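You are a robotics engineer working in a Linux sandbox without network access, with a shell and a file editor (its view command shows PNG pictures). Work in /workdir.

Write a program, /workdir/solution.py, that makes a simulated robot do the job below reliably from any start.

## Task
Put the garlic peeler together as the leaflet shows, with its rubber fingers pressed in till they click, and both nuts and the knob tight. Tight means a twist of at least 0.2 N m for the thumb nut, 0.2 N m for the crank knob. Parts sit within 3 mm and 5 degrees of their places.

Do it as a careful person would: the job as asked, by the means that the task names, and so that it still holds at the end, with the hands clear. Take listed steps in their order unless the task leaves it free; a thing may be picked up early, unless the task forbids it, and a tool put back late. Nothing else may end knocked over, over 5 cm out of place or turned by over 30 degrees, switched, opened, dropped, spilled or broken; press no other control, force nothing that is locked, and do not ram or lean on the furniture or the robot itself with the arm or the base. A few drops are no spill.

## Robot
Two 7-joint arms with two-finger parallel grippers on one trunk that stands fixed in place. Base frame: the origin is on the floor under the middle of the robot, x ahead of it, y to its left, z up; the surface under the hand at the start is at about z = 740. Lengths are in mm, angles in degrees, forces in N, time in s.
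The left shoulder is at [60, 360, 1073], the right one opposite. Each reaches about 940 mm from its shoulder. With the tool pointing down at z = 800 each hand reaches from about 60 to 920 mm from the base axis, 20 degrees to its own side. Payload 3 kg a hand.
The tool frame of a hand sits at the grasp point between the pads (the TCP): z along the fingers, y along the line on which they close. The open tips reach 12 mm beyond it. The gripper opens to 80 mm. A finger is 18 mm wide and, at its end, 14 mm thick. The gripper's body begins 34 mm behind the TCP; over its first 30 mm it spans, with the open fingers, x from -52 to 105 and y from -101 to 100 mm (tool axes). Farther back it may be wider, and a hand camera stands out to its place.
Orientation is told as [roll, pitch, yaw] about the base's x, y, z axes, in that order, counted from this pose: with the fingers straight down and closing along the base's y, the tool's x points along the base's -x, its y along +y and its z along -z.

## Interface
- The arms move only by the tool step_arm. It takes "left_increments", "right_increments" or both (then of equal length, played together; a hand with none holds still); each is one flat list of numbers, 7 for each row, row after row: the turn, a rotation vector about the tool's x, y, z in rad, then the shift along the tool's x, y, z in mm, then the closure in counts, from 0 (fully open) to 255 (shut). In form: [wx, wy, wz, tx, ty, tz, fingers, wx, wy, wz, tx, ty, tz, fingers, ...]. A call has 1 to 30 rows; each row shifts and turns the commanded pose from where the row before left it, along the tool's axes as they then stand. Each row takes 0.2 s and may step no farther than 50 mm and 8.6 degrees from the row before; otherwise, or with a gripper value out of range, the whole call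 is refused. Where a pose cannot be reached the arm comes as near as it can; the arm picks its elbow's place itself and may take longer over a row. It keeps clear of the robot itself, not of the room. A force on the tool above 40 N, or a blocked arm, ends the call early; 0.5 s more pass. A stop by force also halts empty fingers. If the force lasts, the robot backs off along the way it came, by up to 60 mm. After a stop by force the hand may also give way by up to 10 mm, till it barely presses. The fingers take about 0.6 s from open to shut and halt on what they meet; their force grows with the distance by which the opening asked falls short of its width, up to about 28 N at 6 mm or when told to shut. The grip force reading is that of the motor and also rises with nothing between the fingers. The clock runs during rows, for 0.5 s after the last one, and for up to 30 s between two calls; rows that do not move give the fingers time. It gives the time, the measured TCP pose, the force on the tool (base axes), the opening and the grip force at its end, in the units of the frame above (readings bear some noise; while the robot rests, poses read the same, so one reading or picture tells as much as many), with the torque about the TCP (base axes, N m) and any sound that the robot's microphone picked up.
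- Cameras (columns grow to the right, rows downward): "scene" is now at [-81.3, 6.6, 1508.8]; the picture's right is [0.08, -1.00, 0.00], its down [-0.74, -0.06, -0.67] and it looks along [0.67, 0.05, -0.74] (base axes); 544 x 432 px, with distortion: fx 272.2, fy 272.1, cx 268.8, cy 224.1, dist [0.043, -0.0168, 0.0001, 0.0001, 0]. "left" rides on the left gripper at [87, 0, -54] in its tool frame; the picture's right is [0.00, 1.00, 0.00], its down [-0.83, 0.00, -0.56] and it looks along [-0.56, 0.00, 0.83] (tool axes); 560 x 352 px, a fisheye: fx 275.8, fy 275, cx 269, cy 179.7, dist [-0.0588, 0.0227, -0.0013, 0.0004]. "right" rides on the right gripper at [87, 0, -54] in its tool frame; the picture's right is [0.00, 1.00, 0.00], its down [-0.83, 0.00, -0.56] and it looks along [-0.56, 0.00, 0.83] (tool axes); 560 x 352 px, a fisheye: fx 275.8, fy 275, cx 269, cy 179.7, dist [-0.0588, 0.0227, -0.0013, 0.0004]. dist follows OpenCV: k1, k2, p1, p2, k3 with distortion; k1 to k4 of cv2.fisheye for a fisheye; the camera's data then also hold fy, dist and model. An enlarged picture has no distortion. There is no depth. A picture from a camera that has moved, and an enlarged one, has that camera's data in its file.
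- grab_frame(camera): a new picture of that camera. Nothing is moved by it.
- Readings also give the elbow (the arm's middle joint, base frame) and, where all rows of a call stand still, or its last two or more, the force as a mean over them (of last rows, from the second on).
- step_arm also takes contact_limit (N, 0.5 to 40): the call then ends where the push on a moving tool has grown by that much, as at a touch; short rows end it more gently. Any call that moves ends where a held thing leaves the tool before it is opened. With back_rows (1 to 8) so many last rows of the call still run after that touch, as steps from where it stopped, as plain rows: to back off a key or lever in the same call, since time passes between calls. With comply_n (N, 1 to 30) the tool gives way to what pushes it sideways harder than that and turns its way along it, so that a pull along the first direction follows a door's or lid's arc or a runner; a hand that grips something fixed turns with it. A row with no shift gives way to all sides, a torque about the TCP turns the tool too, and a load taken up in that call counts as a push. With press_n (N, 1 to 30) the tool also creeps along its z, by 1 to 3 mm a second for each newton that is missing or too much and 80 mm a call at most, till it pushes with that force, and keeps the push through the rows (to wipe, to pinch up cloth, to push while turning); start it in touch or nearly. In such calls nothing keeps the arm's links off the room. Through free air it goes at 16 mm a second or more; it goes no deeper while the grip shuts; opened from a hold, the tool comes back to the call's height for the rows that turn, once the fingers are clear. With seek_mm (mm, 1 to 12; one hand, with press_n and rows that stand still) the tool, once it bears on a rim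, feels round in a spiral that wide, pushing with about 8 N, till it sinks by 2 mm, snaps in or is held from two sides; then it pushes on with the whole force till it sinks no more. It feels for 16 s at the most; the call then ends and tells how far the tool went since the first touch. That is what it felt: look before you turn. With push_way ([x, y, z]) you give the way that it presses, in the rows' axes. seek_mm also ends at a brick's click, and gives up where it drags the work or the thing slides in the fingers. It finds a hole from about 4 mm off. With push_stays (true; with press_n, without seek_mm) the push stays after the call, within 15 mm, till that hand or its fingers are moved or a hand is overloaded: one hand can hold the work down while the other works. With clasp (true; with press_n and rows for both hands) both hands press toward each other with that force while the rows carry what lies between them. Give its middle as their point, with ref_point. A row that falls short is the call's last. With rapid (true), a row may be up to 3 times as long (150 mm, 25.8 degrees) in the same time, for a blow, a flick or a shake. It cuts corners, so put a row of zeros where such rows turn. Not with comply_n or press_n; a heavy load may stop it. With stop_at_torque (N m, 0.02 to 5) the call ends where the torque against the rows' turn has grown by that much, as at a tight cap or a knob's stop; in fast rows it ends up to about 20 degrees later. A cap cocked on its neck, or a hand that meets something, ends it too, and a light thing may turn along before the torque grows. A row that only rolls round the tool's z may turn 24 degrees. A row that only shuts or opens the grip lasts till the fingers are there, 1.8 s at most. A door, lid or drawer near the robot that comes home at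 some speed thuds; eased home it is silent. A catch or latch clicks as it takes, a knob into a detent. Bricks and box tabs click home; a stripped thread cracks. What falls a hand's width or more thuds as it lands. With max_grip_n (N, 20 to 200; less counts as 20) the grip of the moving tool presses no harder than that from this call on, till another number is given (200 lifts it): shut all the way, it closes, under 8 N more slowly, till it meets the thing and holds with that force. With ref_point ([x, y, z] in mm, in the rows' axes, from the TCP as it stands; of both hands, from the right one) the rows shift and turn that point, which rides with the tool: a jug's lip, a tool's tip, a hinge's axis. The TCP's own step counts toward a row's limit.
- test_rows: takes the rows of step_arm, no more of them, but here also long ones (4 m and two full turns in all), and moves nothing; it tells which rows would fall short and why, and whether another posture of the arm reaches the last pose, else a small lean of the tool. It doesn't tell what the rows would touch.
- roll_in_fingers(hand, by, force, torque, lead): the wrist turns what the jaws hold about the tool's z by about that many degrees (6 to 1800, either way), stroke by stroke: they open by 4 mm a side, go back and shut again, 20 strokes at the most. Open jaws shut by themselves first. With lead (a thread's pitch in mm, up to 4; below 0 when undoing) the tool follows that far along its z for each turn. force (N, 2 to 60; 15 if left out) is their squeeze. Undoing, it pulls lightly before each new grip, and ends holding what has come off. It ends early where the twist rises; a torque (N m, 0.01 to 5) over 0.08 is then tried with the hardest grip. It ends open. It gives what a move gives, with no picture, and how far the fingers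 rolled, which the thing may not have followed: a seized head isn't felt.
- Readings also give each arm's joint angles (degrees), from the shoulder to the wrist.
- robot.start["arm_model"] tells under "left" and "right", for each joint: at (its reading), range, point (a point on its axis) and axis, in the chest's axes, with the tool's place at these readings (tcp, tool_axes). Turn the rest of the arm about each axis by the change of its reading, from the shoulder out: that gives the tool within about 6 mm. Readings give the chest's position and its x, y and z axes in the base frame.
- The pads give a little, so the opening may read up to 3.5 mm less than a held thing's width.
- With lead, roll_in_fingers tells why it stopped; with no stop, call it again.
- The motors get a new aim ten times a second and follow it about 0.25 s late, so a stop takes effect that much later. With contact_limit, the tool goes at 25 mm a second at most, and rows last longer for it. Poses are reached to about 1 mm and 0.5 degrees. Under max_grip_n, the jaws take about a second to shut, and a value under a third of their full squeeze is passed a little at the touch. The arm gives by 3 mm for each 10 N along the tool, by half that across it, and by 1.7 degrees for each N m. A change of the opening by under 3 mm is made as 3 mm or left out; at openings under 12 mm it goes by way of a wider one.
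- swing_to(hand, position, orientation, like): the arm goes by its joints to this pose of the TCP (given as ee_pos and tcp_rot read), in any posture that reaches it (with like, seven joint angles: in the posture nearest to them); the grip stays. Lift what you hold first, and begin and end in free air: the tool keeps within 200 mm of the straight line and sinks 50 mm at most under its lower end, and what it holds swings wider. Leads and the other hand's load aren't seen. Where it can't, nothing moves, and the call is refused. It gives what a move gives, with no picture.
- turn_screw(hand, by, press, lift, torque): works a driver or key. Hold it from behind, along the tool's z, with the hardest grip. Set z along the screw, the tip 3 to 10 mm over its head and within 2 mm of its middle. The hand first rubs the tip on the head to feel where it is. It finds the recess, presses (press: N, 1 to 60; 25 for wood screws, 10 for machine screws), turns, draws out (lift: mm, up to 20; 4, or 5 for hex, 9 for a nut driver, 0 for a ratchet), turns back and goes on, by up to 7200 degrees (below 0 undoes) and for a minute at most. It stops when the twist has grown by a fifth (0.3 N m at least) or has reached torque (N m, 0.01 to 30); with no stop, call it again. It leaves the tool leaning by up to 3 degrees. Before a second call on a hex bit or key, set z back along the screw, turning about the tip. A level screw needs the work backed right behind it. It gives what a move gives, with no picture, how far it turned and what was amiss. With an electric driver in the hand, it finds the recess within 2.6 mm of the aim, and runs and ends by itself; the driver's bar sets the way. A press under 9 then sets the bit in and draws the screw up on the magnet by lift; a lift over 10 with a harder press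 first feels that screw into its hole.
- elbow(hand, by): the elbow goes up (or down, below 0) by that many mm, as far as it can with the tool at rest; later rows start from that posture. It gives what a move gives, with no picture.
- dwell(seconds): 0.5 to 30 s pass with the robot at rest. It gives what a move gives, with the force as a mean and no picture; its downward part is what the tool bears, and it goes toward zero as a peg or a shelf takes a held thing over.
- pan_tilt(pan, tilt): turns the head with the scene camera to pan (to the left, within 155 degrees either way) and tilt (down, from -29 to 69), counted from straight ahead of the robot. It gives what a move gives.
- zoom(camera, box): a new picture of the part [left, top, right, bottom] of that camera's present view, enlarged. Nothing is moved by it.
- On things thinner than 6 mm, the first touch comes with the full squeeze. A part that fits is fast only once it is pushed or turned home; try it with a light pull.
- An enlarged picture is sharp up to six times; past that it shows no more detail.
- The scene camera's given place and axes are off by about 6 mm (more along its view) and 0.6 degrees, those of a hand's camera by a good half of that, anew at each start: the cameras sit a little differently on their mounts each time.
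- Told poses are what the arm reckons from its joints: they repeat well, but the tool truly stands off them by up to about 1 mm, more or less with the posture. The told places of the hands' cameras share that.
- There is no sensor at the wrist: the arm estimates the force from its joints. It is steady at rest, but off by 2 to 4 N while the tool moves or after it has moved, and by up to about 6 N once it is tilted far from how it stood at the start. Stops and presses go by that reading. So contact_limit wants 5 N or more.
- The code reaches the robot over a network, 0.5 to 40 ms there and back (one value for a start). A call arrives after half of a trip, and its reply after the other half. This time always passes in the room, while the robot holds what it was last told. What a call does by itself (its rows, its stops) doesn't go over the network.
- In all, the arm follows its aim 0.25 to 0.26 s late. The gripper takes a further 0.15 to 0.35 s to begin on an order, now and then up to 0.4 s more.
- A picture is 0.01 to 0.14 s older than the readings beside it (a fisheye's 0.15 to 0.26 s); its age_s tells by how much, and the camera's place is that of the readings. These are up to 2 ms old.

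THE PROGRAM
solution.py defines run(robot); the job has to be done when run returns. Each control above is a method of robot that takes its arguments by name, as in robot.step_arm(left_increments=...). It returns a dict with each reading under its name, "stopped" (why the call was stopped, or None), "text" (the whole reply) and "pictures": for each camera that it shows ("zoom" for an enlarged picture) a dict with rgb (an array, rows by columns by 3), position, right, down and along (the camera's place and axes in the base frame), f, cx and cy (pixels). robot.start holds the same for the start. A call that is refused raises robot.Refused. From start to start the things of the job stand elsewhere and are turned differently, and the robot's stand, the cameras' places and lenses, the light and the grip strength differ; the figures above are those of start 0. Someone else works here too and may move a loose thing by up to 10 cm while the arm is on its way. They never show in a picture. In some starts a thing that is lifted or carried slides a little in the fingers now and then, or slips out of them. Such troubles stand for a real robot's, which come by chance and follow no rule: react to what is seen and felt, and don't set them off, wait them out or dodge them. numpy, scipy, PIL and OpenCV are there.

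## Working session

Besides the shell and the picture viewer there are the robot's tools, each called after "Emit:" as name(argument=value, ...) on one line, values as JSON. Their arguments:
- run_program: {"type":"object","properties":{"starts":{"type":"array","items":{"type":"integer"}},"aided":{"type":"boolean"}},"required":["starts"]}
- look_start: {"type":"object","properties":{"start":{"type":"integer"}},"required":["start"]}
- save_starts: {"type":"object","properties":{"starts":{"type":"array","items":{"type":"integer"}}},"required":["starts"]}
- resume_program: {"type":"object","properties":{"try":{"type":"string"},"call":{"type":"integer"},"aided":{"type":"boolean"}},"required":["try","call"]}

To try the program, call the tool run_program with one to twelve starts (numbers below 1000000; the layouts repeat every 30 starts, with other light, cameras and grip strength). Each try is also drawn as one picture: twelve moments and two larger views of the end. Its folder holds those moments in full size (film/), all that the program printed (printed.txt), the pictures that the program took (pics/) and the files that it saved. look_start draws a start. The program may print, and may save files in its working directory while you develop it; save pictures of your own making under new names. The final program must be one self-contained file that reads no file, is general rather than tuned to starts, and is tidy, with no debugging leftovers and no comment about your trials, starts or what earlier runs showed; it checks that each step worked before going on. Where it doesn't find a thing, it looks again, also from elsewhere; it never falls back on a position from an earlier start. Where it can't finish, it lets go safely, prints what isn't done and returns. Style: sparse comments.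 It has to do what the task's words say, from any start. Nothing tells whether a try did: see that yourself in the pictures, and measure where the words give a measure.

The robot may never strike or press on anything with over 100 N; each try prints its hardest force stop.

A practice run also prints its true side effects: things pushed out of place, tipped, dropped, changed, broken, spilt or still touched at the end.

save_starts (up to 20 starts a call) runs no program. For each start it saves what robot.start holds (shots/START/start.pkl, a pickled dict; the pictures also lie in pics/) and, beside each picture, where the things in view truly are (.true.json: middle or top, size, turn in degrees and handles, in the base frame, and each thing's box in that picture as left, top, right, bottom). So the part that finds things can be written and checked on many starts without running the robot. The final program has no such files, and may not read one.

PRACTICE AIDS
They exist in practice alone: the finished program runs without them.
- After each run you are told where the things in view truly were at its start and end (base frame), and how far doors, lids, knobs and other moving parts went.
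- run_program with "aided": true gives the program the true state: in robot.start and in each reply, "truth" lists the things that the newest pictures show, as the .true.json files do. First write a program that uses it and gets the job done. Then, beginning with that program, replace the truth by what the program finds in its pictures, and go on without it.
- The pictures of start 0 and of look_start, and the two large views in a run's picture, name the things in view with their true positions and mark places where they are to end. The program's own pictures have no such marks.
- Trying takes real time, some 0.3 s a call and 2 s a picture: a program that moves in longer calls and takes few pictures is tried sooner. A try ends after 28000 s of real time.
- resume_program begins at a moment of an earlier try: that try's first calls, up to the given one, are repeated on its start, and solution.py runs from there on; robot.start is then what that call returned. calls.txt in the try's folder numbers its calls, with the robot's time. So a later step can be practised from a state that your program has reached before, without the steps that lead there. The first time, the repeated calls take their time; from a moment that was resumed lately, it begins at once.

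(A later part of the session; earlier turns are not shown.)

```bash
cd /workdir && cat src/g_steps.py dev/hook.py dev/mk.py dev/mock.py
```

```text
# ---------------------------------------------------------------- the steps of the leaflet

STEPS = ['pan', 'rotor'] + ['finger'] * 6 + ['shaft', 'drum', 'bar', 'nut', 'nut', 'bush', 'crank', 'knob']
THREADED = ('nut', 'knob')
PITCH = 1.5

# What a part is centred by, and its height over the table. Counted from its place: how high it is clear of all,
# where it can first meet something, and how far it has to sink by a light touch. Last, the push that it gets.
Seat = namedtuple('Seat', 'on height clear contact entered push')
SEATS = {
    'pan': Seat('base', 14, 38, 11, 8, 0),
    'rotor': Seat('base', 25, 27, 17, 3, 18),
    'finger': Seat('rotor', 27, 16, 8, 5.5, 30),
    'shaft': Seat('rotor', 45.5, 45, 14.1, 3, 20),
    'drum': Seat('rotor', 18.5, 124, 18, 8, 0),
    'bar': Seat('base', 92, 50, 24, 3, 12),
    'nut': Seat('base', 102, 24, 14, 11.5, 10),
    'bush': Seat('bar', 92, 50, 28, 3, 28),
    'crank': Seat('shaft', 110, 32, 11, 3, 20),
    'knob': Seat('shaft', 122, 22, 11, 9.5, 10),
}
CRANK_STOP = shift(77, -27.5, 144) @ facing(180, -80)


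class Assembly(Workbench):
    def support(self, kind):
        return next((thing for thing in self.all(SEATS[kind].on) if thing.fitted), self.first('base'))

    def goals(self, kind):
        """The poses that a part of this kind may take next."""
        support = self.support(kind)
        T = flat(*support.place[:2], TABLE + SEATS[kind].height, bearing(support.pose[:, 0]))
        if kind in COUNTS:
            places = [T @ shift(*p) for p in (ROTOR_HOLES if kind == 'finger' else ((POST, 0), (-POST, 0)))]
            taken = [thing.place for thing in self.all(kind) if thing.fitted]
            places = [U for U in places if all(norm(U[:2, 3] - p[:2]) > 15 for p in taken)]
            return turned(max(places, key=lambda U: U[0, 3]), 15)
        return turned(T, {'crank': 60, 'knob': 20}.get(kind, SYMMETRY[kind]))

    def best_goal(self, arm, thing, grip):
        goals = [shift(z=2) @ T for T in self.goals(thing.kind)]
        _, goal = easiest(arm, goals, grip, thing, SEATS[thing.kind].clear + 20)
        return None if goal is None else shift(z=-2) @ goal

    def planner(self, thing, arms):
        if thing.kind != 'finger':
            return choose(arms, thing, self.goals(thing.kind), GRIPS[thing.kind], SEATS[thing.kind].clear + 20)
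        givers = [arm for arm in arms if self.best_goal(arm.other, thing, UPRIGHT_FINGER) is not None]
        return choose(givers, thing, None, GRIPS['finger'])

    def clear_ahead(self, kind):
        """Sets aside what could no longer be gripped once the next part is in its place."""
        goal = self.goals(kind)[0]
        for other in [part for part in self.loose() if norm(part.place - goal[:3, 3]) < 260] * 2:
            fitted = {part: goal for part in self.loose([kind]) if part is not other}
            alone = {part: AWAY for part in self.loose() if part is not other} | fitted
            if fitted and other.kind != 'shaft' and not suppose(alone, self.grippable, other):
                self.set_aside(other, lambda: suppose(fitted, self.planner, other, self.arms))

    def fetch(self, kind):
        """Gets a part of this kind into the hand that will fit it."""
        parts = self.loose([kind])
        if not parts:
            raise Trouble(f'a {kind} is not to be seen')
        self.clear_ahead(kind)
        for _ in range(5):
            thing = cheapest(parts, lambda part: self.planner(part, self.arms))
            if thing:
                plan = self.take(thing, lambda arms: self.planner(thing, arms))
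                if plan:
                    return self.hand_over(plan.arm) if kind == 'finger' else plan.arm
            else:
                thing = cheapest(parts, self.grippable) or parts[0]
                self.set_aside(thing, lambda: self.planner(thing, self.arms))
        raise Trouble(f'the {kind} is out of reach')

    def hand_over(self, giver):
        """Passes a finger to the other hand, which takes it from behind so that it can press it in."""
        taker, thing = giver.other, giver.load
        for z, x in [(z, x) for z in range(830, 980, 30) for x in (470, 430, 510)]:
            offer = shift(x, 0, z) @ facing(-90 * giver.sign, -45)
            reach = offer @ giver.hold @ UPRIGHT_FINGER.tool
            if giver.room(offer) > 15 and min(self.clearance(reach @ shift(*back), 30, [thing])
                                              for back in ((0, 0, 0), (-45, 0, -70))) > 15:
                break
        giver.travel(offer)
        self.check_hold(giver)
        thing.pose = giver.pose @ giver.hold
        taker.open(28, wait=False)
        taker.travel(thing.pose @ UPRIGHT_FINGER.tool @ shift(z=-130))
        try:
            self.receive(taker, thing)
        except Trouble:
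            taker.open(28)
            taker.withdraw(100)
            taker.park()
            raise
        giver.open(28)
        taker.load = thing
        giver.withdraw(120)
        giver.park()
        return taker

    def receive(self, taker, thing):
        reach, views = thing.pose @ UPRIGHT_FINGER.tool, []
        for back in ((-45, 0, -70), (0, 0, -30)):
            taker.glide(reach @ shift(*back), 30)
            views.append(taker.look(apply(thing.pose, thing.shape.points), 8, thing)[0])
            thing.pose, share = locate(views[-1], thing.shape, thing.pose, 4, 0, (3, 3, 1.5, 1, 1, 0.01), reach)
            if share < FOUND:
                raise Trouble('the finger is not seen by the other hand')
        thing.pose, _ = refine(views, thing.shape, thing.pose, reach, (3, 3, 3, 2, 2, 0.01), 1.5)
        reach = thing.pose @ UPRIGHT_FINGER.tool
        taker.glide(reach @ shift(z=-22))
        taker.trim(reach @ shift(z=-22))
        if not taker.slide(reach[:3, 3] - taker.pose[:3, 3], 4, contact_limit=8):
            raise Trouble('the hands met')
        taker.hold = inv(taker.pose) @ thing.pose
        taker.shut()
        if taker.width < 8:
            raise Trouble('the other hand missed the finger')

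    def sight_seat(self, arm, kind, goal):
        """Measures what the part is to sit on; returns the goal as corrected."""
        support, tool = self.support(kind), goal @ inv(arm.hold)
        relative = inv(support.pose) @ goal
        if kind == 'bar':
            ends = []
            for x in (-POST, POST):
                self.measure(arm, support, tool, 'stud', shift(x))
                ends.append(apply(support.pose, (x, 0, 0)))
            support.move(flat(*np.mean(ends, 0), bearing(ends[1] - ends[0])))
        else:
            marks = {'pan': ('boss',), 'rotor': ('boss',), 'nut': ('stud', shift(relative[0, 3])),
                     'bush': ('bearing',), 'knob': ('stud', shift(z=-28.5))}
            self.measure(arm, support, tool, *marks.get(kind, ()))
        return support.pose @ relative

    def insert(self, arm):
        """Brings the load down into its place, or onto its thread; returns that place."""
        thing = arm.load
        seat = SEATS[thing.kind]
        for _ in range(3):
            self.check_hold(arm)
            goal = self.best_goal(arm, thing, Grip(inv(arm.hold), arm.girth, 0))
            if goal is None:
                break
            goal = self.sight_seat(arm, thing.kind, goal)
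            arm.travel(shift(z=seat.clear) @ goal @ inv(arm.hold))
            self.check_hold(arm)
            if thing.kind in THREADED and (norm(arm.hold[:2, 3]) > 2.5 or lean(arm.hold) < 175):
                break
            arm.glide(shift(z=seat.clear) @ goal @ inv(arm.hold))
            self.snapped = False
            self.lower(arm, goal, seat.contact)
            if seat.push and thing.place[2] - goal[2, 3] > seat.entered:
                arm.play([], 3, press_n=seat.push, seek_mm=3, push_way=[float(v) for v in -arm.pose[2, :3]])
                arm.aim = arm.pose
            if thing.place[2] - goal[2, 3] < seat.entered:
                self.press_home(arm, goal)
                return goal
            arm.slide((0, 0, goal[2, 3] + seat.clear - thing.place[2]), 5, 3)
        raise Trouble(f'the {thing.kind} does not go in')

    def press_home(self, arm, goal):
        """Pushes the load home; a finger that does not click in the jaws is pushed on its top."""
        kind = arm.load.kind
        if kind != 'finger':
            if SEATS[kind].push and kind not in THREADED:
                arm.press(SEATS[kind].push)
            return
        for force in (18, 30):
            if not self.snapped:
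                arm.press(force)
        if not self.snapped:
            self.let_go(arm, arm.girth + PLAY)
            arm.shut()
            arm.glide(goal @ UPRIGHT_FINGER.tool @ shift(z=-24), 6)
            arm.press(34)

    def crank_stop(self, helper):
        """A pose in which the shut jaws keep the crank from going round, near the line of the posts."""
        base = self.first('base').pose
        base = base @ turn('z', 0 if base[1, 0] * helper.sign > 0 else 180)
        for a in sorted(range(-90, 91, 6), key=abs):
            stop = base @ turn('z', a) @ CRANK_STOP
            way = [stop @ shift(z=-back) for back in (0, 20, 50, 110)]
            if all(self.clearance(T, 0) > 2 and helper.strain(T) < 2 for T in way):
                return stop
        raise Trouble('the crank cannot be held')

    def screw_on(self, arm, goal):
        """Turns the load down its thread and tightens it; for the knob the other hand holds the crank."""
        helper = arm.other if arm.load.kind == 'knob' else None
        if not helper:
            return self.turn_down(arm, goal)
        stop = self.crank_stop(helper)
        helper.counts = 255
        helper.travel(stop @ shift(z=-110))
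        try:
            helper.slide(stop[:3, 3] - helper.pose[:3, 3], 8, contact_limit=8)
            self.turn_down(arm, goal)
        finally:
            helper.withdraw(110)
            helper.park()

    def turn_down(self, arm, goal):
        thing, left = arm.load, arm.load.place[2] - goal[2, 3]
        upright = arm.coordinates(goal @ GRIPS[thing.kind][0].tool) * (1, 1, 1, 0, 0, 0) + (0, 0, 0, 0, 0, 40)
        for _ in range(7):
            arm.open(42, wait=False)
            reply = self.call('roll_in_fingers', hand=arm.side, by=720, force=25, torque=0.28, lead=PITCH)
            left -= PITCH * reply['fingers rolled'] / 360
            arm.glide(shift(z=max(left, 0)) @ arm.from_coordinates(upright))
            if (reply['stopped'] or left < 0.5) and all(arm.twist() > 0.26 for _ in range(2)):
                return
        self.let_go(arm, 42)
        raise Trouble(f'the {thing.kind} does not get tight')

    def fit(self, kind):
        for _ in range(2):
            arm = self.fetch(kind)
            thing = arm.load
            goal = self.insert(arm)
            if kind in THREADED:
                self.screw_on(arm, goal)
            self.let_go(arm, arm.girth + PLAY + 2)
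            thing.pose = goal
            self.spot(arm, thing, 9, 30 if kind in THREADED else 6)
            if norm(thing.place - goal[:3, 3]) < 4.5 or kind == 'finger':
                thing.pose = shift(z=goal[2, 3] - thing.place[2]) @ thing.pose
                thing.fitted = self.support(kind).fitted = True
                return self.support(kind).riders.append(thing)
        raise Trouble(f'the {kind} does not sit in its place')

    def persist(self, step, *arguments):
        """Does a step; after trouble it frees the hands, looks at the table anew and tries again."""
        for attempt in range(7):
            try:
                if attempt:
                    self.free_hands()
                    self.survey()
                return step(*arguments)
            except (Trouble, self.robot.Refused) as trouble:
                print(f'Trouble: {trouble}')
        raise Trouble('giving up')

    def free_hands(self):
        for arm in self.arms:
            if arm.load:
                arm.other.park()
                self.put_back(arm)
        for arm in self.arms:
            arm.park()


def run(robot):
    job = Assembly(robot)
    done = 0
    try:
        job.persist(job.get_bearings)
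        for kind in STEPS:
            job.persist(job.fit, kind)
            done += 1
    except Trouble:
        print('Not done:', ', '.join(STEPS[done:]))
    job.persist(job.free_hands)


# ======== DEV HOOKS
import os, pickle, json, time, traceback
from scipy.spatial.transform import Rotation
np.set_printoptions(suppress=True, linewidth=160, precision=2)
class _D: n=0; k=0; t0=time.time(); job=None; truth=None; keys=0; known={}; sv=0
def _desc(T): return '%s yaw %.1f lean %.1f'%(T[:3,3].round(1),bearing(T[:,2] if 60<lean(T)<120 else T[:,0]),lean(T))
def _name(shape): return next((k for k,s in SHAPES.items() if s is shape),'?')
def _truth(tr):
    for t in (tr if isinstance(tr,list) else tr.get('things',[])):
        p=np.array(t.get('centre') or t.get('top') or (0,0,0),float); n=t.get('name'); old=_D.known.setdefault(n,[])
        held=[a.load for a in _D.job.arms if a.load] if _D.job else []
        if not any(norm(p-q)<3 for q in old) and not any(norm(h.place-p)<70 for h in held):
            if _D.n>12: print('  TRUTH',{k:v for k,v in t.items() if k not in('box','handles','size')})
            old.append(p)
class _Robot:
    def __init__(s,r): s.r=r; s.start=r.start; s.Refused=r.Refused; _D.truth=r.start.get('truth')
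    def __getattr__(s,name):
        def f(**a):
            out=getattr(s.r,name)(**a); _D.n+=1
            if out.get('truth'): _truth(out['truth'])
            if name=='roll_in_fingers' and not _D.keys: _D.keys=1; print('  keys',[k for k in out if 'left' not in k and 'right' not in k])
            if name in('zoom','grab_frame'): return out
            h=a.get('hand') or ('left' if 'left_increments' in a else 'right')
            extra=[l for l in out['text'].split('\n') if not l.startswith(('t:','left','right','chest','head pan','stops so far'))]
            opts={k:v for k,v in a.items() if 'increments' not in k}
            if VERBOSE or extra or out['stopped'] or (opts and name!='pan_tilt'):
                e=(np.array(out[h+'_ee_pos'])-_D.job.arms[h=='right'].aim[:3,3]).round(1).tolist() if _D.job else ''
                print(('  #%d t%.0f %s %s %s p%s e%s F%s w%.1f %s %s'%(_D.n,out['t'],name.replace('step_arm',''),h[0],opts or '',out[h+'_ee_pos'],e,np.round(out[h+'_force']).astype(int).tolist(),out[h+'_grip_width'],np.round(out[h+'_joint angles']).astype(int).tolist() if VERBOSE and len(a.get(h+'_increments',''))>70 and not opts or name in('elbow','swing_to','roll_in_fingers') else '',' | '.join(extra))).replace(', ',' '))
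            return out
        return f
def _save(view,shape,T,T0,label):
    im=np.clip(view.rgb*1.3,0,255).astype(np.uint8)
    for u in view.outline(shape,T,200)[1]: cv2.circle(im,(int(u[0]*8),int(u[1]*8)),8,(0,255,255),-1,cv2.LINE_AA,3)
    cv2.putText(im,label,(4,16),0,.55,(255,255,255),2); cv2.putText(im,label,(4,16),0,.55,(0,0,0),1)
    os.makedirs('o',exist_ok=True); cv2.imwrite('o/%03d.jpg'%_D.k,im[...,::-1])
_locate=locate
def locate(view,shape,T,span,sweep,slack,frame=None):
    U,share=_locate(view,shape,T,span,sweep,slack,frame)
    if view.camera.name!='scene':
        _D.k+=1; F=shift(*apply(T,shape.centre)) if frame is None else frame
        d=inv(F)@U@inv(T)@F; who=traceback.extract_stack()[-2].name.strip('<>')
        if who=='genexpr': who='spot'
        _save(view,shape,U,T,'%d %s %s %s %.2f'%(_D.k,view.camera.name,who,_name(shape),share))
        st=dict(view.__dict__); st.pop('image'); st['camera']=(view.camera.name,view.camera.mount); st['rgb']=cv2.imencode('.png',view.rgb)[1]
        pickle.dump((st,_name(shape),T,span,sweep,slack,frame,U),open('o/%03d.pkl'%_D.k,'wb'))
        print('  [%d] %s %s %s share %.2f d%s r%s -> %s'%(_D.k,view.camera.name[0],who,_name(shape),share,d[:3,3].round(1),Rotation.from_matrix(d[:3,:3]).as_rotvec(degrees=True).round(1),_desc(U)))
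    return U,share
_refine=refine
def refine(views,shape,T,frame,slack,reach):
    U,share=_refine(views,shape,T,frame,slack,reach)
    if len(views)>1: print('      both %.2f d%s -> %s'%(share,(inv(frame)@U@inv(T)@frame)[:3,3].round(1),_desc(U)))
    return U,share
_calibrate=calibrate
def calibrate(camera,sightings,known=None):
    r=_calibrate(camera,sightings,known); m=camera.mount
    print('  calib',camera.name,'misfit %.2f'%r[0],m[:3,3],Rotation.from_matrix(m[:3,:3]).as_rotvec(degrees=True),_desc(r[1])); return r
def _dump(job,step):
    th=job.things
    st=dict(step=step,call=_D.n,things=[(t.kind,t.pose.tolist(),t.fitted,[th.index(r) for r in t.riders if r in th]) for t in th],seen=[t.seen for t in th],scene=job.scene.mount.tolist(),
        arms=[(a.camera.mount.tolist(),a.eye.tolist(),a.counts,a.parked,a.home.tolist()) for a in job.arms],table=cv2.convexHull(cv2.findNonZero(job.top.table)).tolist(),
        start={k:job.robot.start[k] for k in('arm_model','chest position')},lens=[{k:np.array(v).tolist() for k,v in a.lens.items() if k!='rgb'} for a in job.arms])
    json.dump(st,open('state%02d.json'%step,'w'))
def _load(robot,st):
    robot.start=dict(robot.start); robot.start.update(st['start'])
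    robot.start['pictures']={s:dict(l,rgb=np.zeros((352,560,3),np.uint8)) for s,l in zip(('left','right'),st['lens'])}
    job=Assembly(robot); _D.n=st['call']
    job.things=[Thing(k,np.array(p)) for k,p,f,r in st['things']]
    for t,(k,p,f,r) in zip(job.things,st['things']): t.fitted=f; t.riders=[job.things[i] for i in r]
    for t,v in zip(job.things,st.get('seen',[])): t.seen=v
    job.scene.mount=np.array(st['scene'])
    for a,(m,e,c,p,h) in zip(job.arms,st['arms']): a.camera.mount=np.array(m); a.eyes=[np.array(e)]*20; a.counts=c; a.parked=p; a.home=np.array(h)
    job.top=Chart.__new__(Chart); job.top.table=np.zeros(Chart.SIZE[::-1],np.uint8); cv2.fillConvexPoly(job.top.table,np.array(st['table'],np.int32),1)
    return job
import builtins
_log=open('log.txt','w')
def print(*a,**k):
    builtins.print(*a,file=_log,flush=True)
    if not str(a[0]).startswith(('  ','things','==')): builtins.print(*a)
def _wrap(cls,name,say):
    f=getattr(cls,name)
    def g(self,*a,**k):
        r=f(self,*a,**k); m=say(self,r,*a)
        if m: print('  >',m)
        return r
    setattr(cls,name,g)
def _left(arm,goal): return 'left %s tilt %.1f F%s'%(((arm.pose@arm.hold)[:3,3]-goal[:3,3]).round(1),lean(arm.pose@arm.hold@inv(goal)),arm.read('force'))
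_wrap(Workbench,'lower',lambda s,r,arm,goal,c:'lower '+_left(arm,goal))
_wrap(Assembly,'press_home',lambda s,r,arm,goal:'pressed snap %s '%s.snapped+_left(arm,goal))
_wrap(Arm,'twist',lambda s,r:'twist %.2f'%r)
_wrap(Workbench,'grasp',lambda s,r,arm,th,grip,rise:'grasp %s %s w%.1f/%.1f cost %.1f gap %.1f'%(th.kind,th.origin[:3,3].round(),arm.width,grip.width,grip.cost,s.clearance(th.origin@grip.tool,grip.width+PLAY,[th])))
_wrap(Workbench,'put_down',lambda s,r,arm,goal:'put down at %s'%goal[:3,3].round())
_wrap(Workbench,'look_around',lambda s,r:'things %s missing %s'%([(t.kind,t.place.round().astype(int).tolist()[:2]) for t in s.things if not t.fitted],s.missing()))
_sv=Workbench.scene_views
def _scene_views(self):
    vs=_sv(self); _D.sv+=1
    pickle.dump(dict(views=[dict(rgb=cv2.imencode('.png',v.rgb)[1],told=v.told,f=v.f,centre=v.centre) for v in vs],mount=self.scene.mount,things=[(t.kind,t.pose,t.fitted) for t in self.things]),open('survey%02d.pkl'%_D.sv,'wb'))
    return vs
Workbench.scene_views=_scene_views
def _traced(f):
    def g(*a):
        try: return f(*a)
        except Exception as e:
            print('  !!',repr(e),' < '.join('%s:%d'%(x.name,x.lineno) for x in traceback.extract_tb(e.__traceback__)[:0:-1])); raise
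    return g
def run(robot):
    robot=_Robot(robot)
    try:
        if STATE: job=_D.job=_load(robot,STATE)
        else:
            job=_D.job=Assembly(robot); job.persist(_traced(job.get_bearings))
        for i in range(STATE['step'] if STATE else 0,LAST):
            _dump(job,i); _D.step=i; print('== step',i,STEPS[i],'call',_D.n,'t %.0f'%job.reading['t'],'real %.0f'%(time.time()-_D.t0))
            if i in globals().get('SURVEYS',()): job.scene_views()
            job.persist(_traced(job.fit),STEPS[i])
        _dump(job,LAST); job.free_hands(); print('all done, real %.0f'%(time.time()-_D.t0))
    except Exception:
        print('step',getattr(_D,'step',-1),traceback.format_exc()[-500:])
import sys,glob,json
# usage: mk.py final | mk.py LAST [statefile] [v]
src=''.join(open(f).read() for f in sorted(glob.glob('/workdir/src/[a-z]_*.py')))
a=sys.argv[1:]
if a[0]!='final':
    st=next((json.load(open(x)) for x in a if x.endswith('.json')),None)
    for x in a:
        if x.startswith('from='): st['step']=int(x[5:])
    src+=open('/workdir/dev/hook.py').read()+'\nLAST=%d\nVERBOSE=%s\nSTATE=%r\n'%(int(a[0]),'v' in a,st)
    for x in a:
        if x.endswith('.py'): src+=open(x).read()
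    if st: print('resume call',st['call'])
open('/workdir/solution.py','w').write(src); compile(src,'solution.py','exec')
exec(open('/workdir/dev/truth.py').read())
from scipy.spatial.transform import Rotation
import os
class Mock:
    class Refused(Exception): pass
    def __init__(s,n):
        s.start=pickle.load(open(f'/workdir/shots/{n}/start.pkl','rb')); s.r=dict(s.start); s.n=n; s.calls=0; s.t=0; s.w=27; s.notes=[]; s.zooms=0
        s.P=pickle.load(open((glob.glob(f'/workdir/runs/007_start{n}/pics.pkl')+glob.glob(f'/workdir/runs/024_start{n}/pics.pkl'))[0],'rb'))
    def reply(s,**k):
        s.calls+=1; s.r=dict(s.r,stopped=None,text='heard: snap',t=s.t,**k); return s.r
    def note(s,m):
        import traceback
        m+=' in '+'<'.join(x.name for x in traceback.extract_stack()[-3:2:-1] if x.name not in('call','play','g','persist','run1','fit'))
        if not any(n.split(' in ')[1]==m.split(' in ')[1] and n[:8]==m[:8] for n in s.notes): s.notes.append(m)
    def step_arm(s,left_increments=None,right_increments=None,**o):
        json.dumps([left_increments,right_increments,o])
        arm=s.job.arms[left_increments is None]; rows=np.reshape(left_increments or right_increments,(-1,7)); T=arm.pose; h=arm.side
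        assert 1<=len(rows)<=30
        for r in rows:
            a=np.degrees(norm(r[:3]))
            assert norm(r[3:6])<=50 and (a<=8.6 or norm(r[:2])<1e-6 and a<24),r
            T=T@shift(*r[3:6])@spin(np.degrees(r[:3])); s.t+=0.2
            if norm(r[:6])>1e-6:
                if arm.strain(T)==np.inf: s.note('REACH %s %s'%(h,arm.coordinates(T).round()))
                ign=[t for t in s.job.things if t is arm.load or t.distance(T[None,:3,3])[0]<16]
                g=s.job.clearance(T,arm.width,ign)
                if g<0: s.note('HIT %s %.0f at %s'%(h,g,T[:3,3].round()))
        s.t+=.5
        w=80*(1-rows[-1,6]/255)
        if rows[-1,6]==255: w=s.w
        e=Rotation.from_matrix(T[:3,:3]@np.diag([-1.,1,-1])).as_euler('xyz',degrees=True)
        return s.reply(**{h+'_ee_pos':T[:3,3].tolist(),h+'_tcp_rot':e.tolist(),h+'_grip_width':w,h+'_moment':[0,0,.4]})
    def pan_tilt(s,**k): return s.reply()
    dwell=elbow=pan_tilt
    def roll_in_fingers(s,**k): return s.reply(**{'fingers rolled':720.,k['hand']+'_grip_width':42})
    def grab_frame(s,camera): s.k=0; return dict(pictures=dict(scene=s.P[0]))
    def zoom(s,camera,box):
        s.zooms+=1
        if camera=='scene': s.k+=1; return dict(pictures=dict(zoom=s.P[s.k]))
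        assert box[0]>=0 and box[1]>=0 and box[2]<=560 and box[3]<=352,box
        arm=s.job.arms[camera=='right']; r,d,a,p=(arm.pose@arm.eyes[0])[:3].T
        return dict(pictures=dict(zoom=dict(rgb=np.zeros((50,50,3),np.uint8),position=p,right=r,down=d,along=a,f=30.,cx=25.,cy=25.)))
_loc,_ref=locate,refine
def locate(view,shape,T,*a): return _loc(view,shape,T,*a) if view.camera.name=='scene' else (T,.9)
def refine(views,shape,T,*a): return _ref(views,shape,T,*a) if views[0].camera.name=='scene' else (T,.9)
def pre(cls,name,fn):
    f=getattr(cls,name)
    def g(self,*a): fn(self,*a); return f(self,*a)
    setattr(cls,name,g)
pre(Workbench,'grasp',lambda s,arm,th,grip,rise:(setattr(s.robot,'w',grip.width),s.robot.log.append('%s:%s'%(th.kind[:2],arm.side[0]))))
pre(Assembly,'receive',lambda s,*a:setattr(s.robot,'w',13))
pre(Assembly,'crank_stop',lambda s,*a:setattr(s.robot,'w',0))
pre(Assembly,'turn_down',lambda s,*a:setattr(s.robot,'w',27))
pre(Workbench,'put_down',lambda s,*a:s.robot.log.append('PUT'))
def run1(n):
    m=Mock(n); m.log=[]; job=m.job=Assembly(m); t0=time.time()
    try:
        job.get_bearings()
        for k in STEPS: job.fit(k)
        job.free_hands()
    except Trouble as e: m.notes.append('TROUBLE %s'%e)
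    print(n,'%.0fs'%(time.time()-t0),'calls',m.calls,'zooms',m.zooms,'t %.0f'%m.t,' '.join(m.log)); [print('    ',x) for x in m.notes]; sys.stdout.flush()
if __name__=='__main__':
    for n in map(int,sys.argv[1:]): run1(n)
```

```bash
cd /workdir && grep -hE 'roll_in|twist' runs/027_start2/log.txt | cut -c1-330 | head -40; echo; grep -hE 'roll_in|twist' runs/027_start9/log.txt | cut -c1-330 | head -20
```

```text
  #705 t1325 roll_in_fingers r {'hand': 'right' 'by': 720 'force': 25 'torque': 0.28 'lead': 1.5} p[708.3 -41.4 864.1] e[-0.1 -0.3 -2.8] F[0 0 1] w41.9 [18 45 11 84 -11 52 -34] fingers rolled: 720.0 | strokes: 6
  #707 t1370 roll_in_fingers r {'hand': 'right' 'by': 720 'force': 25 'torque': 0.28 'lead': 1.5} p[707.8 -41.7 861.4] e[0.8 -1.1 -2.1] F[2 -3 0] w41.3 [35 45 -11 84 10 52 90] fingers rolled: 720.0 | strokes: 5
  #709 t1417 roll_in_fingers r {'hand': 'right' 'by': 720 'force': 25 'torque': 0.28 'lead': 1.5} p[707.4 -41.4 858.1] e[0.4 -0.8 -2.4] F[1 0 0] w41.3 [35 45 -11 84 9 51 90] fingers rolled: 720.0 | strokes: 5
  > twist 0.58
  > twist 0.64
  #750 t1526 roll_in_fingers l {'hand': 'left' 'by': 720 'force': 25 'torque': 0.28 'lead': 1.5} p[687.5 152.6 864.0] e[-0.2 -0.4 -0.7] F[1 1 2] w41.8 [-22 46 46 99 -40 53 -193] fingers rolled: 720.0 | strokes: 5
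  #753 t1576 roll_in_fingers l {'hand': 'left' 'by': 720 'force': 25 'torque': 0.28 'lead': 1.5} p[687.1 153.0 859.3] e[-0.2 0.3 -2.7] F[-1 -1 0] w42.0 [-15 42 38 100 -34 50 -165] fingers rolled: 720.0 | strokes: 5
  #755 t1623 roll_in_fingers l {'hand': 'left' 'by': 720 'force': 25 'torque': 0.28 'lead': 1.5} p[687.9 152.7 857.5] e[0.6 -0.0 -1.5] F[1 -1 0] w42.0 [-15 42 38 100 -33 50 -165] fingers rolled: 720.0 | strokes: 5
  > twist 0.41
  > twist 0.48
  #870 t1867 roll_in_fingers l {'hand': 'left' 'by': 720 'force': 25 'torque': 0.28 'lead': 1.5} p[698.0 55.3 883.3] e[-0.2 1.2 -1.4] F[1 0 1] w41.8 [11 42 19 86 -14 56 -66] fingers rolled: 720.0 | strokes: 6
  #872 t1912 roll_in_fingers l {'hand': 'left' 'by': 720 'force': 25 'torque': 0.28 'lead': 1.5} p[696.8 55.4 881.2] e[-1.4 1.1 -0.7] F[1 -1 1] w41.8 [-3 47 37 87 -32 57 -167] fingers rolled: 720.0 | strokes: 5
  #874 t1960 roll_in_fingers l {'hand': 'left' 'by': 720 'force': 25 'torque': 0.28 'lead': 1.5} p[697.1 55.5 876.7] e[-1.1 1.2 -2.2] F[1 -1 0] w41.6 [-3 48 37 87 -32 57 -168] fingers rolled: 720.0 | strokes: 5
  > twist 0.23
  #887 t2000 roll_in_fingers l {'hand': 'left' 'by': 720 'force': 25 'torque': 0.28 'lead': 1.5} p[698.2 53.0 876.2] e[-0.3 -1.3 -0.1] F[0 -1 1] w42.4 [17 42 10 87 -8 53 -22] fingers rolled: 63.0 | strokes: 2 | stopped: the twist at the wrist rose to the torque asked for
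  > twist 0.45
  > twist 0.51

  #627 t1225 roll_in_fingers l {'hand': 'left' 'by': 720 'force': 25 'torque': 0.28 'lead': 1.5} p[607.9 241.1 864.0] e[0.3 -0.7 -2.3] F[-2 -1 2] w42.0 [-31 28 43 123 -30 40 -201] fingers rolled: 720.0 | strokes: 5
  #630 t1274 roll_in_fingers l {'hand': 'left' 'by': 720 'force': 25 'torque': 0.28 'lead': 1.5} p[607.7 241.2 861.7] e[-0.4 -0.9 -1.1] F[-1 2 2] w41.7 [-27 26 38 124 -26 37 -168] fingers rolled: 720.0 | strokes: 5
  #632 t1323 roll_in_fingers l {'hand': 'left' 'by': 720 'force': 25 'torque': 0.28 'lead': 1.5} p[607.4 241.2 856.6] e[-0.7 -0.9 -3.2] F[-2 -2 3] w41.4 [-27 27 38 124 -27 37 -167] fingers rolled: 720.0 | strokes: 5
  > twist 0.28
  > twist 0.11
  #656 t1372 roll_in_fingers l {'hand': 'left' 'by': 720 'force': 25 'torque': 0.28 'lead': 1.5} p[607.2 241.3 856.5] e[-0.1 0.0 0.0] F[1 0 3] w42.3 [3 21 9 125 -6 34 -13] fingers rolled: 1.0 | strokes: 2 | stopped: the twist at the wrist rose to the torque asked for
  > twist 0.17
  #669 t1402 roll_in_fingers l {'hand': 'left' 'by': 720 'force': 25 'torque': 0.28 'lead': 1.5} p[607.9 240.9 857.5] e[0.3 -1.1 -0.5] F[0 -1 2] w41.7 [3 21 9 125 -6 34 -17] fingers rolled: 11.0 | strokes: 2 | stopped: the twist at the wrist rose to the torque asked for
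  > twist 0.29
  > twist 0.22
  #693 t1448 roll_in_fingers l {'hand': 'left' 'by': 720 'force': 25 'torque': 0.28 'lead': 1.5} p[608.8 239.7 858.0] e[0.1 -2.4 0.4] F[1 -1 2] w42.6 [3 22 9 125 -6 34 -17] fingers rolled: 11.0 | strokes: 2 | stopped: the twist at the wrist rose to the torque asked for
  > twist 0.27
  > twist 0.24
  #717 t1495 roll_in_fingers l {'hand': 'left' 'by': 720 'force': 25 'torque': 0.28 'lead': 1.5} p[609.8 239.0 858.6] e[0.0 -5.0 1.5] F[1 -2 2] w42.3 [4 22 8 125 -5 34 -14] fingers rolled: 1.0 | strokes: 2 | stopped: the twist at the wrist rose to the torque asked for
  > twist 0.33
  > twist 0.24
```

```bash
cd /workdir && cat runs/028_start9/log.txt | cut -c1-260 | head -90
```

```text
== step 11 nut call 608 t 1157 real 1066
  TRUTH {'name': 'peeler base', 'centre': [593.0, 144.0, 798.0], 'yaw': -99.0, 'tilt': 0, 'foot_top_z': [740.0, 856.0]}
  TRUTH {'name': 'skin pan', 'centre': [594.0, 144.0, 766.0], 'yaw': -29.0, 'tilt': 0, 'foot_top_z': [755.0, 777.0]}
  TRUTH {'name': 'peeler rotor', 'centre': [593.0, 144.0, 782.0], 'yaw': -158.0, 'tilt': 0, 'foot_top_z': [765.0, 800.0]}
  TRUTH {'name': 'drive shaft', 'centre': [593.0, 144.0, 830.0], 'yaw': -37.0, 'tilt': 0, 'foot_top_z': [786.0, 873.0]}
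  TRUTH {'name': 'peeling drum', 'centre': [594.0, 144.0, 794.0], 'yaw': -87.0, 'tilt': 0, 'foot_top_z': [758.0, 831.0]}
  TRUTH {'name': 'bearing bar', 'centre': [593.0, 144.0, 837.0], 'yaw': -99.0, 'tilt': 0, 'foot_top_z': [832.0, 842.0]}
  TRUTH {'name': 'brass bush', 'centre': [595.0, 337.0, 749.0], 'yaw': -101.0, 'tilt': 0, 'foot_top_z': [740.0, 758.0]}
  TRUTH {'name': 'peeler crank', 'centre': [396.0, 513.0, 764.0], 'yaw': -151.0, 'tilt': 0, 'foot_top_z': [740.0, 788.0]}
  TRUTH {'name': 'rubber finger', 'centre': [555.0, 129.0, 787.0], 'yaw': 85.0, 'tilt': 0, 'foot_top_z': [767.0, 807.0]}
  TRUTH {'name': 'rubber finger', 'centre': [625.0, 119.0, 787.0], 'yaw': 111.0, 'tilt': 0, 'foot_top_z': [767.0, 807.0]}
  TRUTH {'name': 'rubber finger', 'centre': [631.0, 159.0, 787.0], 'yaw': -128.0, 'tilt': 0, 'foot_top_z': [767.0, 807.0]}
  TRUTH {'name': 'rubber finger', 'centre': [561.0, 170.0, 787.0], 'yaw': 99.0, 'tilt': 0, 'foot_top_z': [767.0, 807.0]}
  TRUTH {'name': 'rubber finger', 'centre': [587.0, 104.0, 787.0], 'yaw': 24.0, 'tilt': 0, 'foot_top_z': [767.0, 807.0]}
  TRUTH {'name': 'rubber finger', 'centre': [599.0, 185.0, 787.0], 'yaw': -42.0, 'tilt': 0, 'foot_top_z': [767.0, 807.0]}
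  TRUTH {'name': 'thumb nut', 'centre': [506.0, 340.0, 748.0], 'yaw': 98.0, 'tilt': 0, 'foot_top_z': [740.0, 756.0]}
  TRUTH {'name': 'thumb nut', 'centre': [319.0, 66.0, 748.0], 'yaw': -122.0, 'tilt': 0, 'foot_top_z': [740.0, 756.0]}
  [1] l spot nut share 0.80 d[-1.6 -2.   0.4] r[ 0.   0.  -1.4] -> [505.3 341.4 740.4] yaw -22.3 lean 0.0
  [2] l spot nut share 0.78 d[ 0.2 -0.2 -0.1] r[ 0.   0.  -0.1] -> [505.5 341.2 740.3] yaw -22.4 lean 0.0
      both 0.79 d[-0.3  0.2  0.3] -> [505.2 341.4 740.6] yaw -22.4 lean 0.0
  #614 t1168  l {'contact_limit': 9} p[505.7 342.0 756.6] e[0.5 0.6 1.0] F[-1 -1 2] w36.7  
  > grasp nut [505. 341. 741.] w26.9/27.0 cost 0.0 gap 28.0
  [3] l check_hold nut share 0.89 d[ 0.2  0.9 -0.2] r[ 0.   0.1 -0.1] -> [505.9 341.8 780.7] yaw -22.3 lean 0.0
  TRUTH {'name': 'thumb nut', 'centre': [631.0, 180.0, 924.0], 'yaw': 52.0, 'tilt': 0, 'foot_top_z': [916.0, 932.0]}
  [4] l spot stud share 0.89 d[0.2 0.1 0.2] r[ 0.  0. -0.] -> [608.2 241.8 740.2] yaw 81.3 lean 0.0
  TRUTH {'name': 'thumb nut', 'centre': [609.0, 240.0, 874.0], 'yaw': 52.0, 'tilt': 0, 'foot_top_z': [865.0, 882.0]}
  [5] l check_hold nut share 0.83 d[ 0.1  0.  -0.1] r[-0.  0. -0.] -> [608.8 241.3 865.8] yaw -68.7 lean 0.2
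  #628 t1186  l {'contact_limit': 9} p[607.6 241.5 865.1] e[0.0 -0.8 9.9] F[0 -1 3] w26.9  stopped in row 8 (left hand): the force on the tool changed by as much as was asked; the commanded pose now lies on the row's line as far along as the tool got
  > lower left [-0.3 -0.1  8.4] tilt 0.3 F[0.1, -0.9, 3.1]
  > pressed snap False left [-0.3 -0.1  8.4] tilt 0.3 F[0.1, -0.9, 3.1]
  TRUTH {'name': 'thumb nut', 'centre': [608.0, 241.0, 855.0], 'yaw': 50.0, 'tilt': 0, 'foot_top_z': [847.0, 863.0]}
  keys ['stopped', 'text', 't', 'chest position', 'chest axes', 'head pan, tilt', 'fingers rolled', 'strokes', 'truth', 'pictures']
  #629 t1237 roll_in_fingers l {'hand': 'left' 'by': 720 'force': 25 'torque': 0.3 'lead': 1.5} p[607.5 241.5 863.9] e[-0.1 0.0 -1.2] F[0 -1 4] w42.0 [-2 21 14 126 -10 34 -50] fingers rolled: 720.0 | strokes: 6
  R 720.0 None [0.17, 0.05, -0.15] nut ([608.0, 241.0, 855.0], 50.0) base ([593.0, 144.0], -99.0)
  #631 t1282 roll_in_fingers l {'hand': 'left' 'by': 720 'force': 25 'torque': 0.3 'lead': 1.5} p[607.6 240.9 859.7] e[-0.6 -0.9 -3.2] F[1 1 3] w41.7 [-25 26 37 124 -27 38 -167] fingers rolled: 720.0 | strokes: 5
  R 720.0 None [-0.11, 0.06, 0.0] nut ([608.0, 241.0, 853.0], 51.0) base ([593.0, 144.0], -99.0)
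  TRUTH {'name': 'thumb nut', 'centre': [608.0, 241.0, 850.0], 'yaw': 52.0, 'tilt': 0, 'foot_top_z': [842.0, 858.0]}
  #633 t1330 roll_in_fingers l {'hand': 'left' 'by': 720 'force': 25 'torque': 0.3 'lead': 1.5} p[607.1 241.1 857.7] e[-1.1 -0.7 -2.2] F[-1 -2 3] w41.7 [-26 27 38 124 -27 38 -167] fingers rolled: 720.0 | strokes: 5
  R 720.0 None [0.17, 0.05, -0.04] nut ([608.0, 241.0, 850.0], 52.0) base ([593.0, 144.0], -99.0)
  #635 t1348 roll_in_fingers l {'hand': 'left' 'by': 720 'force': 25 'torque': 0.3 'lead': 1.5} p[607.6 240.9 857.0] e[-0.6 -0.9 -0.5] F[0 0 4] w41.4 [2 22 10 125 -6 34 -20] fingers rolled: 11.0 | strokes: 2 | stopped: the twist at the wrist rose to the torque
  R 11.0 the twist at the wrist rose to the torque asked for [0.01, 0.07, -0.12] nut ([608.0, 241.0, 850.0], 38.0) base ([593.0, 144.0], -99.0)
  #637 t1403 roll_in_fingers l {'hand': 'left' 'by': 720 'force': 25 'torque': 0.3 'lead': 1.5} p[607.1 241.2 858.6] e[-1.1 -0.6 1.1] F[2 0 2] w42.3 [16 21 -4 125 3 34 60] fingers rolled: 463.0 | strokes: 7 | stopped: the twist at the wrist rose to the torque 
  R 463.0 the twist at the wrist rose to the torque asked for [0.0, 0.29, -0.08] nut ([607.0, 241.0, 850.0], 35.0) base ([593.0, 144.0], -99.0)
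  P m0 0.03 shut 0.03 w26.6 g23 2:0.06/35/26.9 5:0.03/35/26.9 9:-0.07/35/26.9 12:-0.04/35/26.9 15:0.01/35/26.9 18:-0.03/35/26.6 21:-0.15/35/26.3 23:0.14/34/26.3 26:0.06/34/26.3 29:0.26/34/26.6 33:0.27/34/26.9 36:0.25/34/26.9 39:-0.03/34/26.9 42:0.19/33/26.9 op
  P m0 -0.07 shut -0.07 w26.6 g23 2:-0.01/33/26.9 6:0.12/33/26.9 9:0.15/33/26.9 11:0.22/33/26.9 15:0.07/33/26.9 18:-0.08/33/26.6 21:-0.06/33/26.6 24:0.16/33/26.3 26:0.18/33/26.3 29:0.16/33/26.6 32:0.17/33/26.9 36:0.22/32/26.9 39:0.17/32/26.9 42:0.01/32/26.9 op
  [6] l spot nut share 0.74 d[-1.2  0.2  0.3] r[  0.    0.  -18.9] -> [606.9 242.  842.3] yaw -87.5 lean 0.0
== step 12 nut call 682 t 1465 real 1769
  [7] r spot nut share 0.68 d[-0.5 -0.2 -0.1] r[-0.   0.  -0.2] -> [319.2  64.8 739.9] yaw -2.8 lean 0.0
  [8] r spot nut share 0.87 d[0.2 0.4 0.1] r[0.  0.  0.1] -> [319.3  65.2 740. ] yaw 117.2 lean 0.0
      both 0.53 d[-0.  -0.3  0.3] -> [319.3  64.9 740.4] yaw 117.0 lean 0.0
  #691 t1485  r {'contact_limit': 9} p[319.5 65.4 755.7] e[0.4 0.1 0.3] F[-3 -1 0] w36.7  
  > grasp nut [319.  65. 740.] w26.9/27.0 cost 0.0 gap 27.8
  [9] r check_hold nut share 0.90 d[-0.5 -0.6  0. ] r[-0.  -0.  -0.2] -> [319.5  64.8 780.2] yaw 117.3 lean 0.0
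  TRUTH {'name': 'thumb nut', 'centre': [588.0, 113.0, 923.0], 'yaw': -158.0, 'tilt': 0, 'foot_top_z': [914.0, 931.0]}
  [10] r spot stud share 0.99 d[-0.7 -1.2  0.2] r[-0.  0.  0.] -> [577.9  46.8 740.2] yaw 81.3 lean 0.0
  TRUTH {'name': 'thumb nut', 'centre': [578.0, 47.0, 874.0], 'yaw': -159.0, 'tilt': 0, 'foot_top_z': [866.0, 882.0]}
  [11] r check_hold nut share 0.88 d[-0.  -0.   0.1] r[-0. -0.  0.] -> [578.5  46.4 865.8] yaw 81.0 lean 0.3
  #705 t1503  r {'contact_limit': 9} p[577.8 46.7 865.2] e[-0.6 -0.3 9.3] F[-1 -1 0] w26.9  stopped in row 8 (right hand): the force on the tool changed by as much as was asked; the commanded pose now lies on the row's line as far along as the tool got
  > lower left [0.1 0.  7.8] tilt 0.1 F[-1.0, -1.0, -0.2]
  > pressed snap False left [0.1 0.  7.8] tilt 0.1 F[-1.0, -1.0, -0.2]
  TRUTH {'name': 'thumb nut', 'centre': [578.0, 47.0, 855.0], 'yaw': -159.0, 'tilt': 0, 'foot_top_z': [847.0, 863.0]}
  #706 t1554 roll_in_fingers r {'hand': 'right' 'by': 720 'force': 25 'torque': 0.3 'lead': 1.5} p[577.6 47.2 863.0] e[-0.2 0.5 -2.2] F[-3 -2 0] w42.0 [24 35 15 102 -14 44 -33] fingers rolled: 720.0 | strokes: 6
  R 720.0 None [0.14, -0.42, 0.08] nut ([578.0, 47.0, 855.0], -159.0) base ([592.0, 144.0], -99.0)
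  #708 t1597 roll_in_fingers r {'hand': 'right' 'by': 720 'force': 25 'torque': 0.3 'lead': 1.5} p[577.2 47.4 859.5] e[-0.7 0.6 -2.8] F[-2 -1 0] w41.2 [44 34 -7 102 6 44 92] fingers rolled: 720.0 | strokes: 5
  R 720.0 None [0.04, -0.25, -0.01] nut ([577.0, 47.0, 853.0], -161.0) base ([592.0, 144.0], -99.0)
  TRUTH {'name': 'thumb nut', 'centre': [577.0, 47.0, 850.0], 'yaw': -162.0, 'tilt': 0, 'foot_top_z': [842.0, 858.0]}
  #710 t1645 roll_in_fingers r {'hand': 'right' 'by': 720 'force': 25 'torque': 0.3 'lead': 1.5} p[577.0 47.6 856.9] e[-0.9 0.8 -2.4] F[0 -2 0] w41.4 [43 34 -6 102 5 43 92] fingers rolled: 720.0 | strokes: 5
  R 720.0 None [0.1, -0.21, 0.08] nut ([577.0, 47.0, 850.0], -162.0) base ([592.0, 144.0], -99.0)
  #712 t1663 roll_in_fingers r {'hand': 'right' 'by': 720 'force': 25 'torque': 0.3 'lead': 1.5} p[577.0 47.7 856.8] e[-0.9 0.9 -0.7] F[-2 -2 -1] w41.4 [15 38 26 101 -22 46 -64] fingers rolled: 1.0 | strokes: 2 | stopped: the twist at the wrist rose to the tor
  R 1.0 the twist at the wrist rose to the torque asked for [0.24, -0.17, 0.13] nut ([577.0, 47.0, 850.0], -170.0) base ([592.0, 144.0], -99.0)
  #714 t1677 roll_in_fingers r {'hand': 'right' 'by': 720 'force': 25 'torque': 0.3 'lead': 1.5} p[577.3 46.7 857.5] e[-0.6 -0.1 0.0] F[0 -1 0] w42.3 [15 38 25 102 -21 46 -61] fingers rolled: 1.0 | strokes: 2 | stopped: the twist at the wrist rose to the torqu
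  R 1.0 the twist at the wrist rose to the torque asked for [-0.01, -0.16, 0.05] nut ([577.0, 47.0, 850.0], -173.0) base ([592.0, 144.0], -99.0)
  P m0 -0.03 shut -0.09 w26.9 g23 2:0.16/-173/26.9 5:0.03/-173/26.6 8:0.06/-173/26.3 11:0.12/-173/26.3 14:0.50/-175/26.3 17:0.40/-176/26.6 20:0.41/-176/26.6 23:0.41/-176/26.9 26:0.39/-177/26.9 29:0.25/-177/26.9 32:0.23/-177/26.9 35:0.05/-177/26.9 38:0.16/-177/
  P m0 0.05 shut 0.05 w26.9 g23 3:0.08/-177/26.9 5:0.07/-177/26.9 9:0.02/-177/26.6 11:-0.02/-177/26.3 14:0.13/-177/26.3 17:0.28/-177/26.3 20:0.43/-177/26.6 23:0.20/-177/26.9 26:0.11/-177/26.9 29:0.20/-177/26.9 32:0.23/-177/26.9 36:0.05/-177/26.9 38:-0.04/-177/
  [12] r spot nut share 0.85 d[-0.2 -0.4 -0.2] r[  0.   -0.  -18.8] -> [577.7  46.5 841.8] yaw 62.5 lean 0.0
all done, real 2417
```

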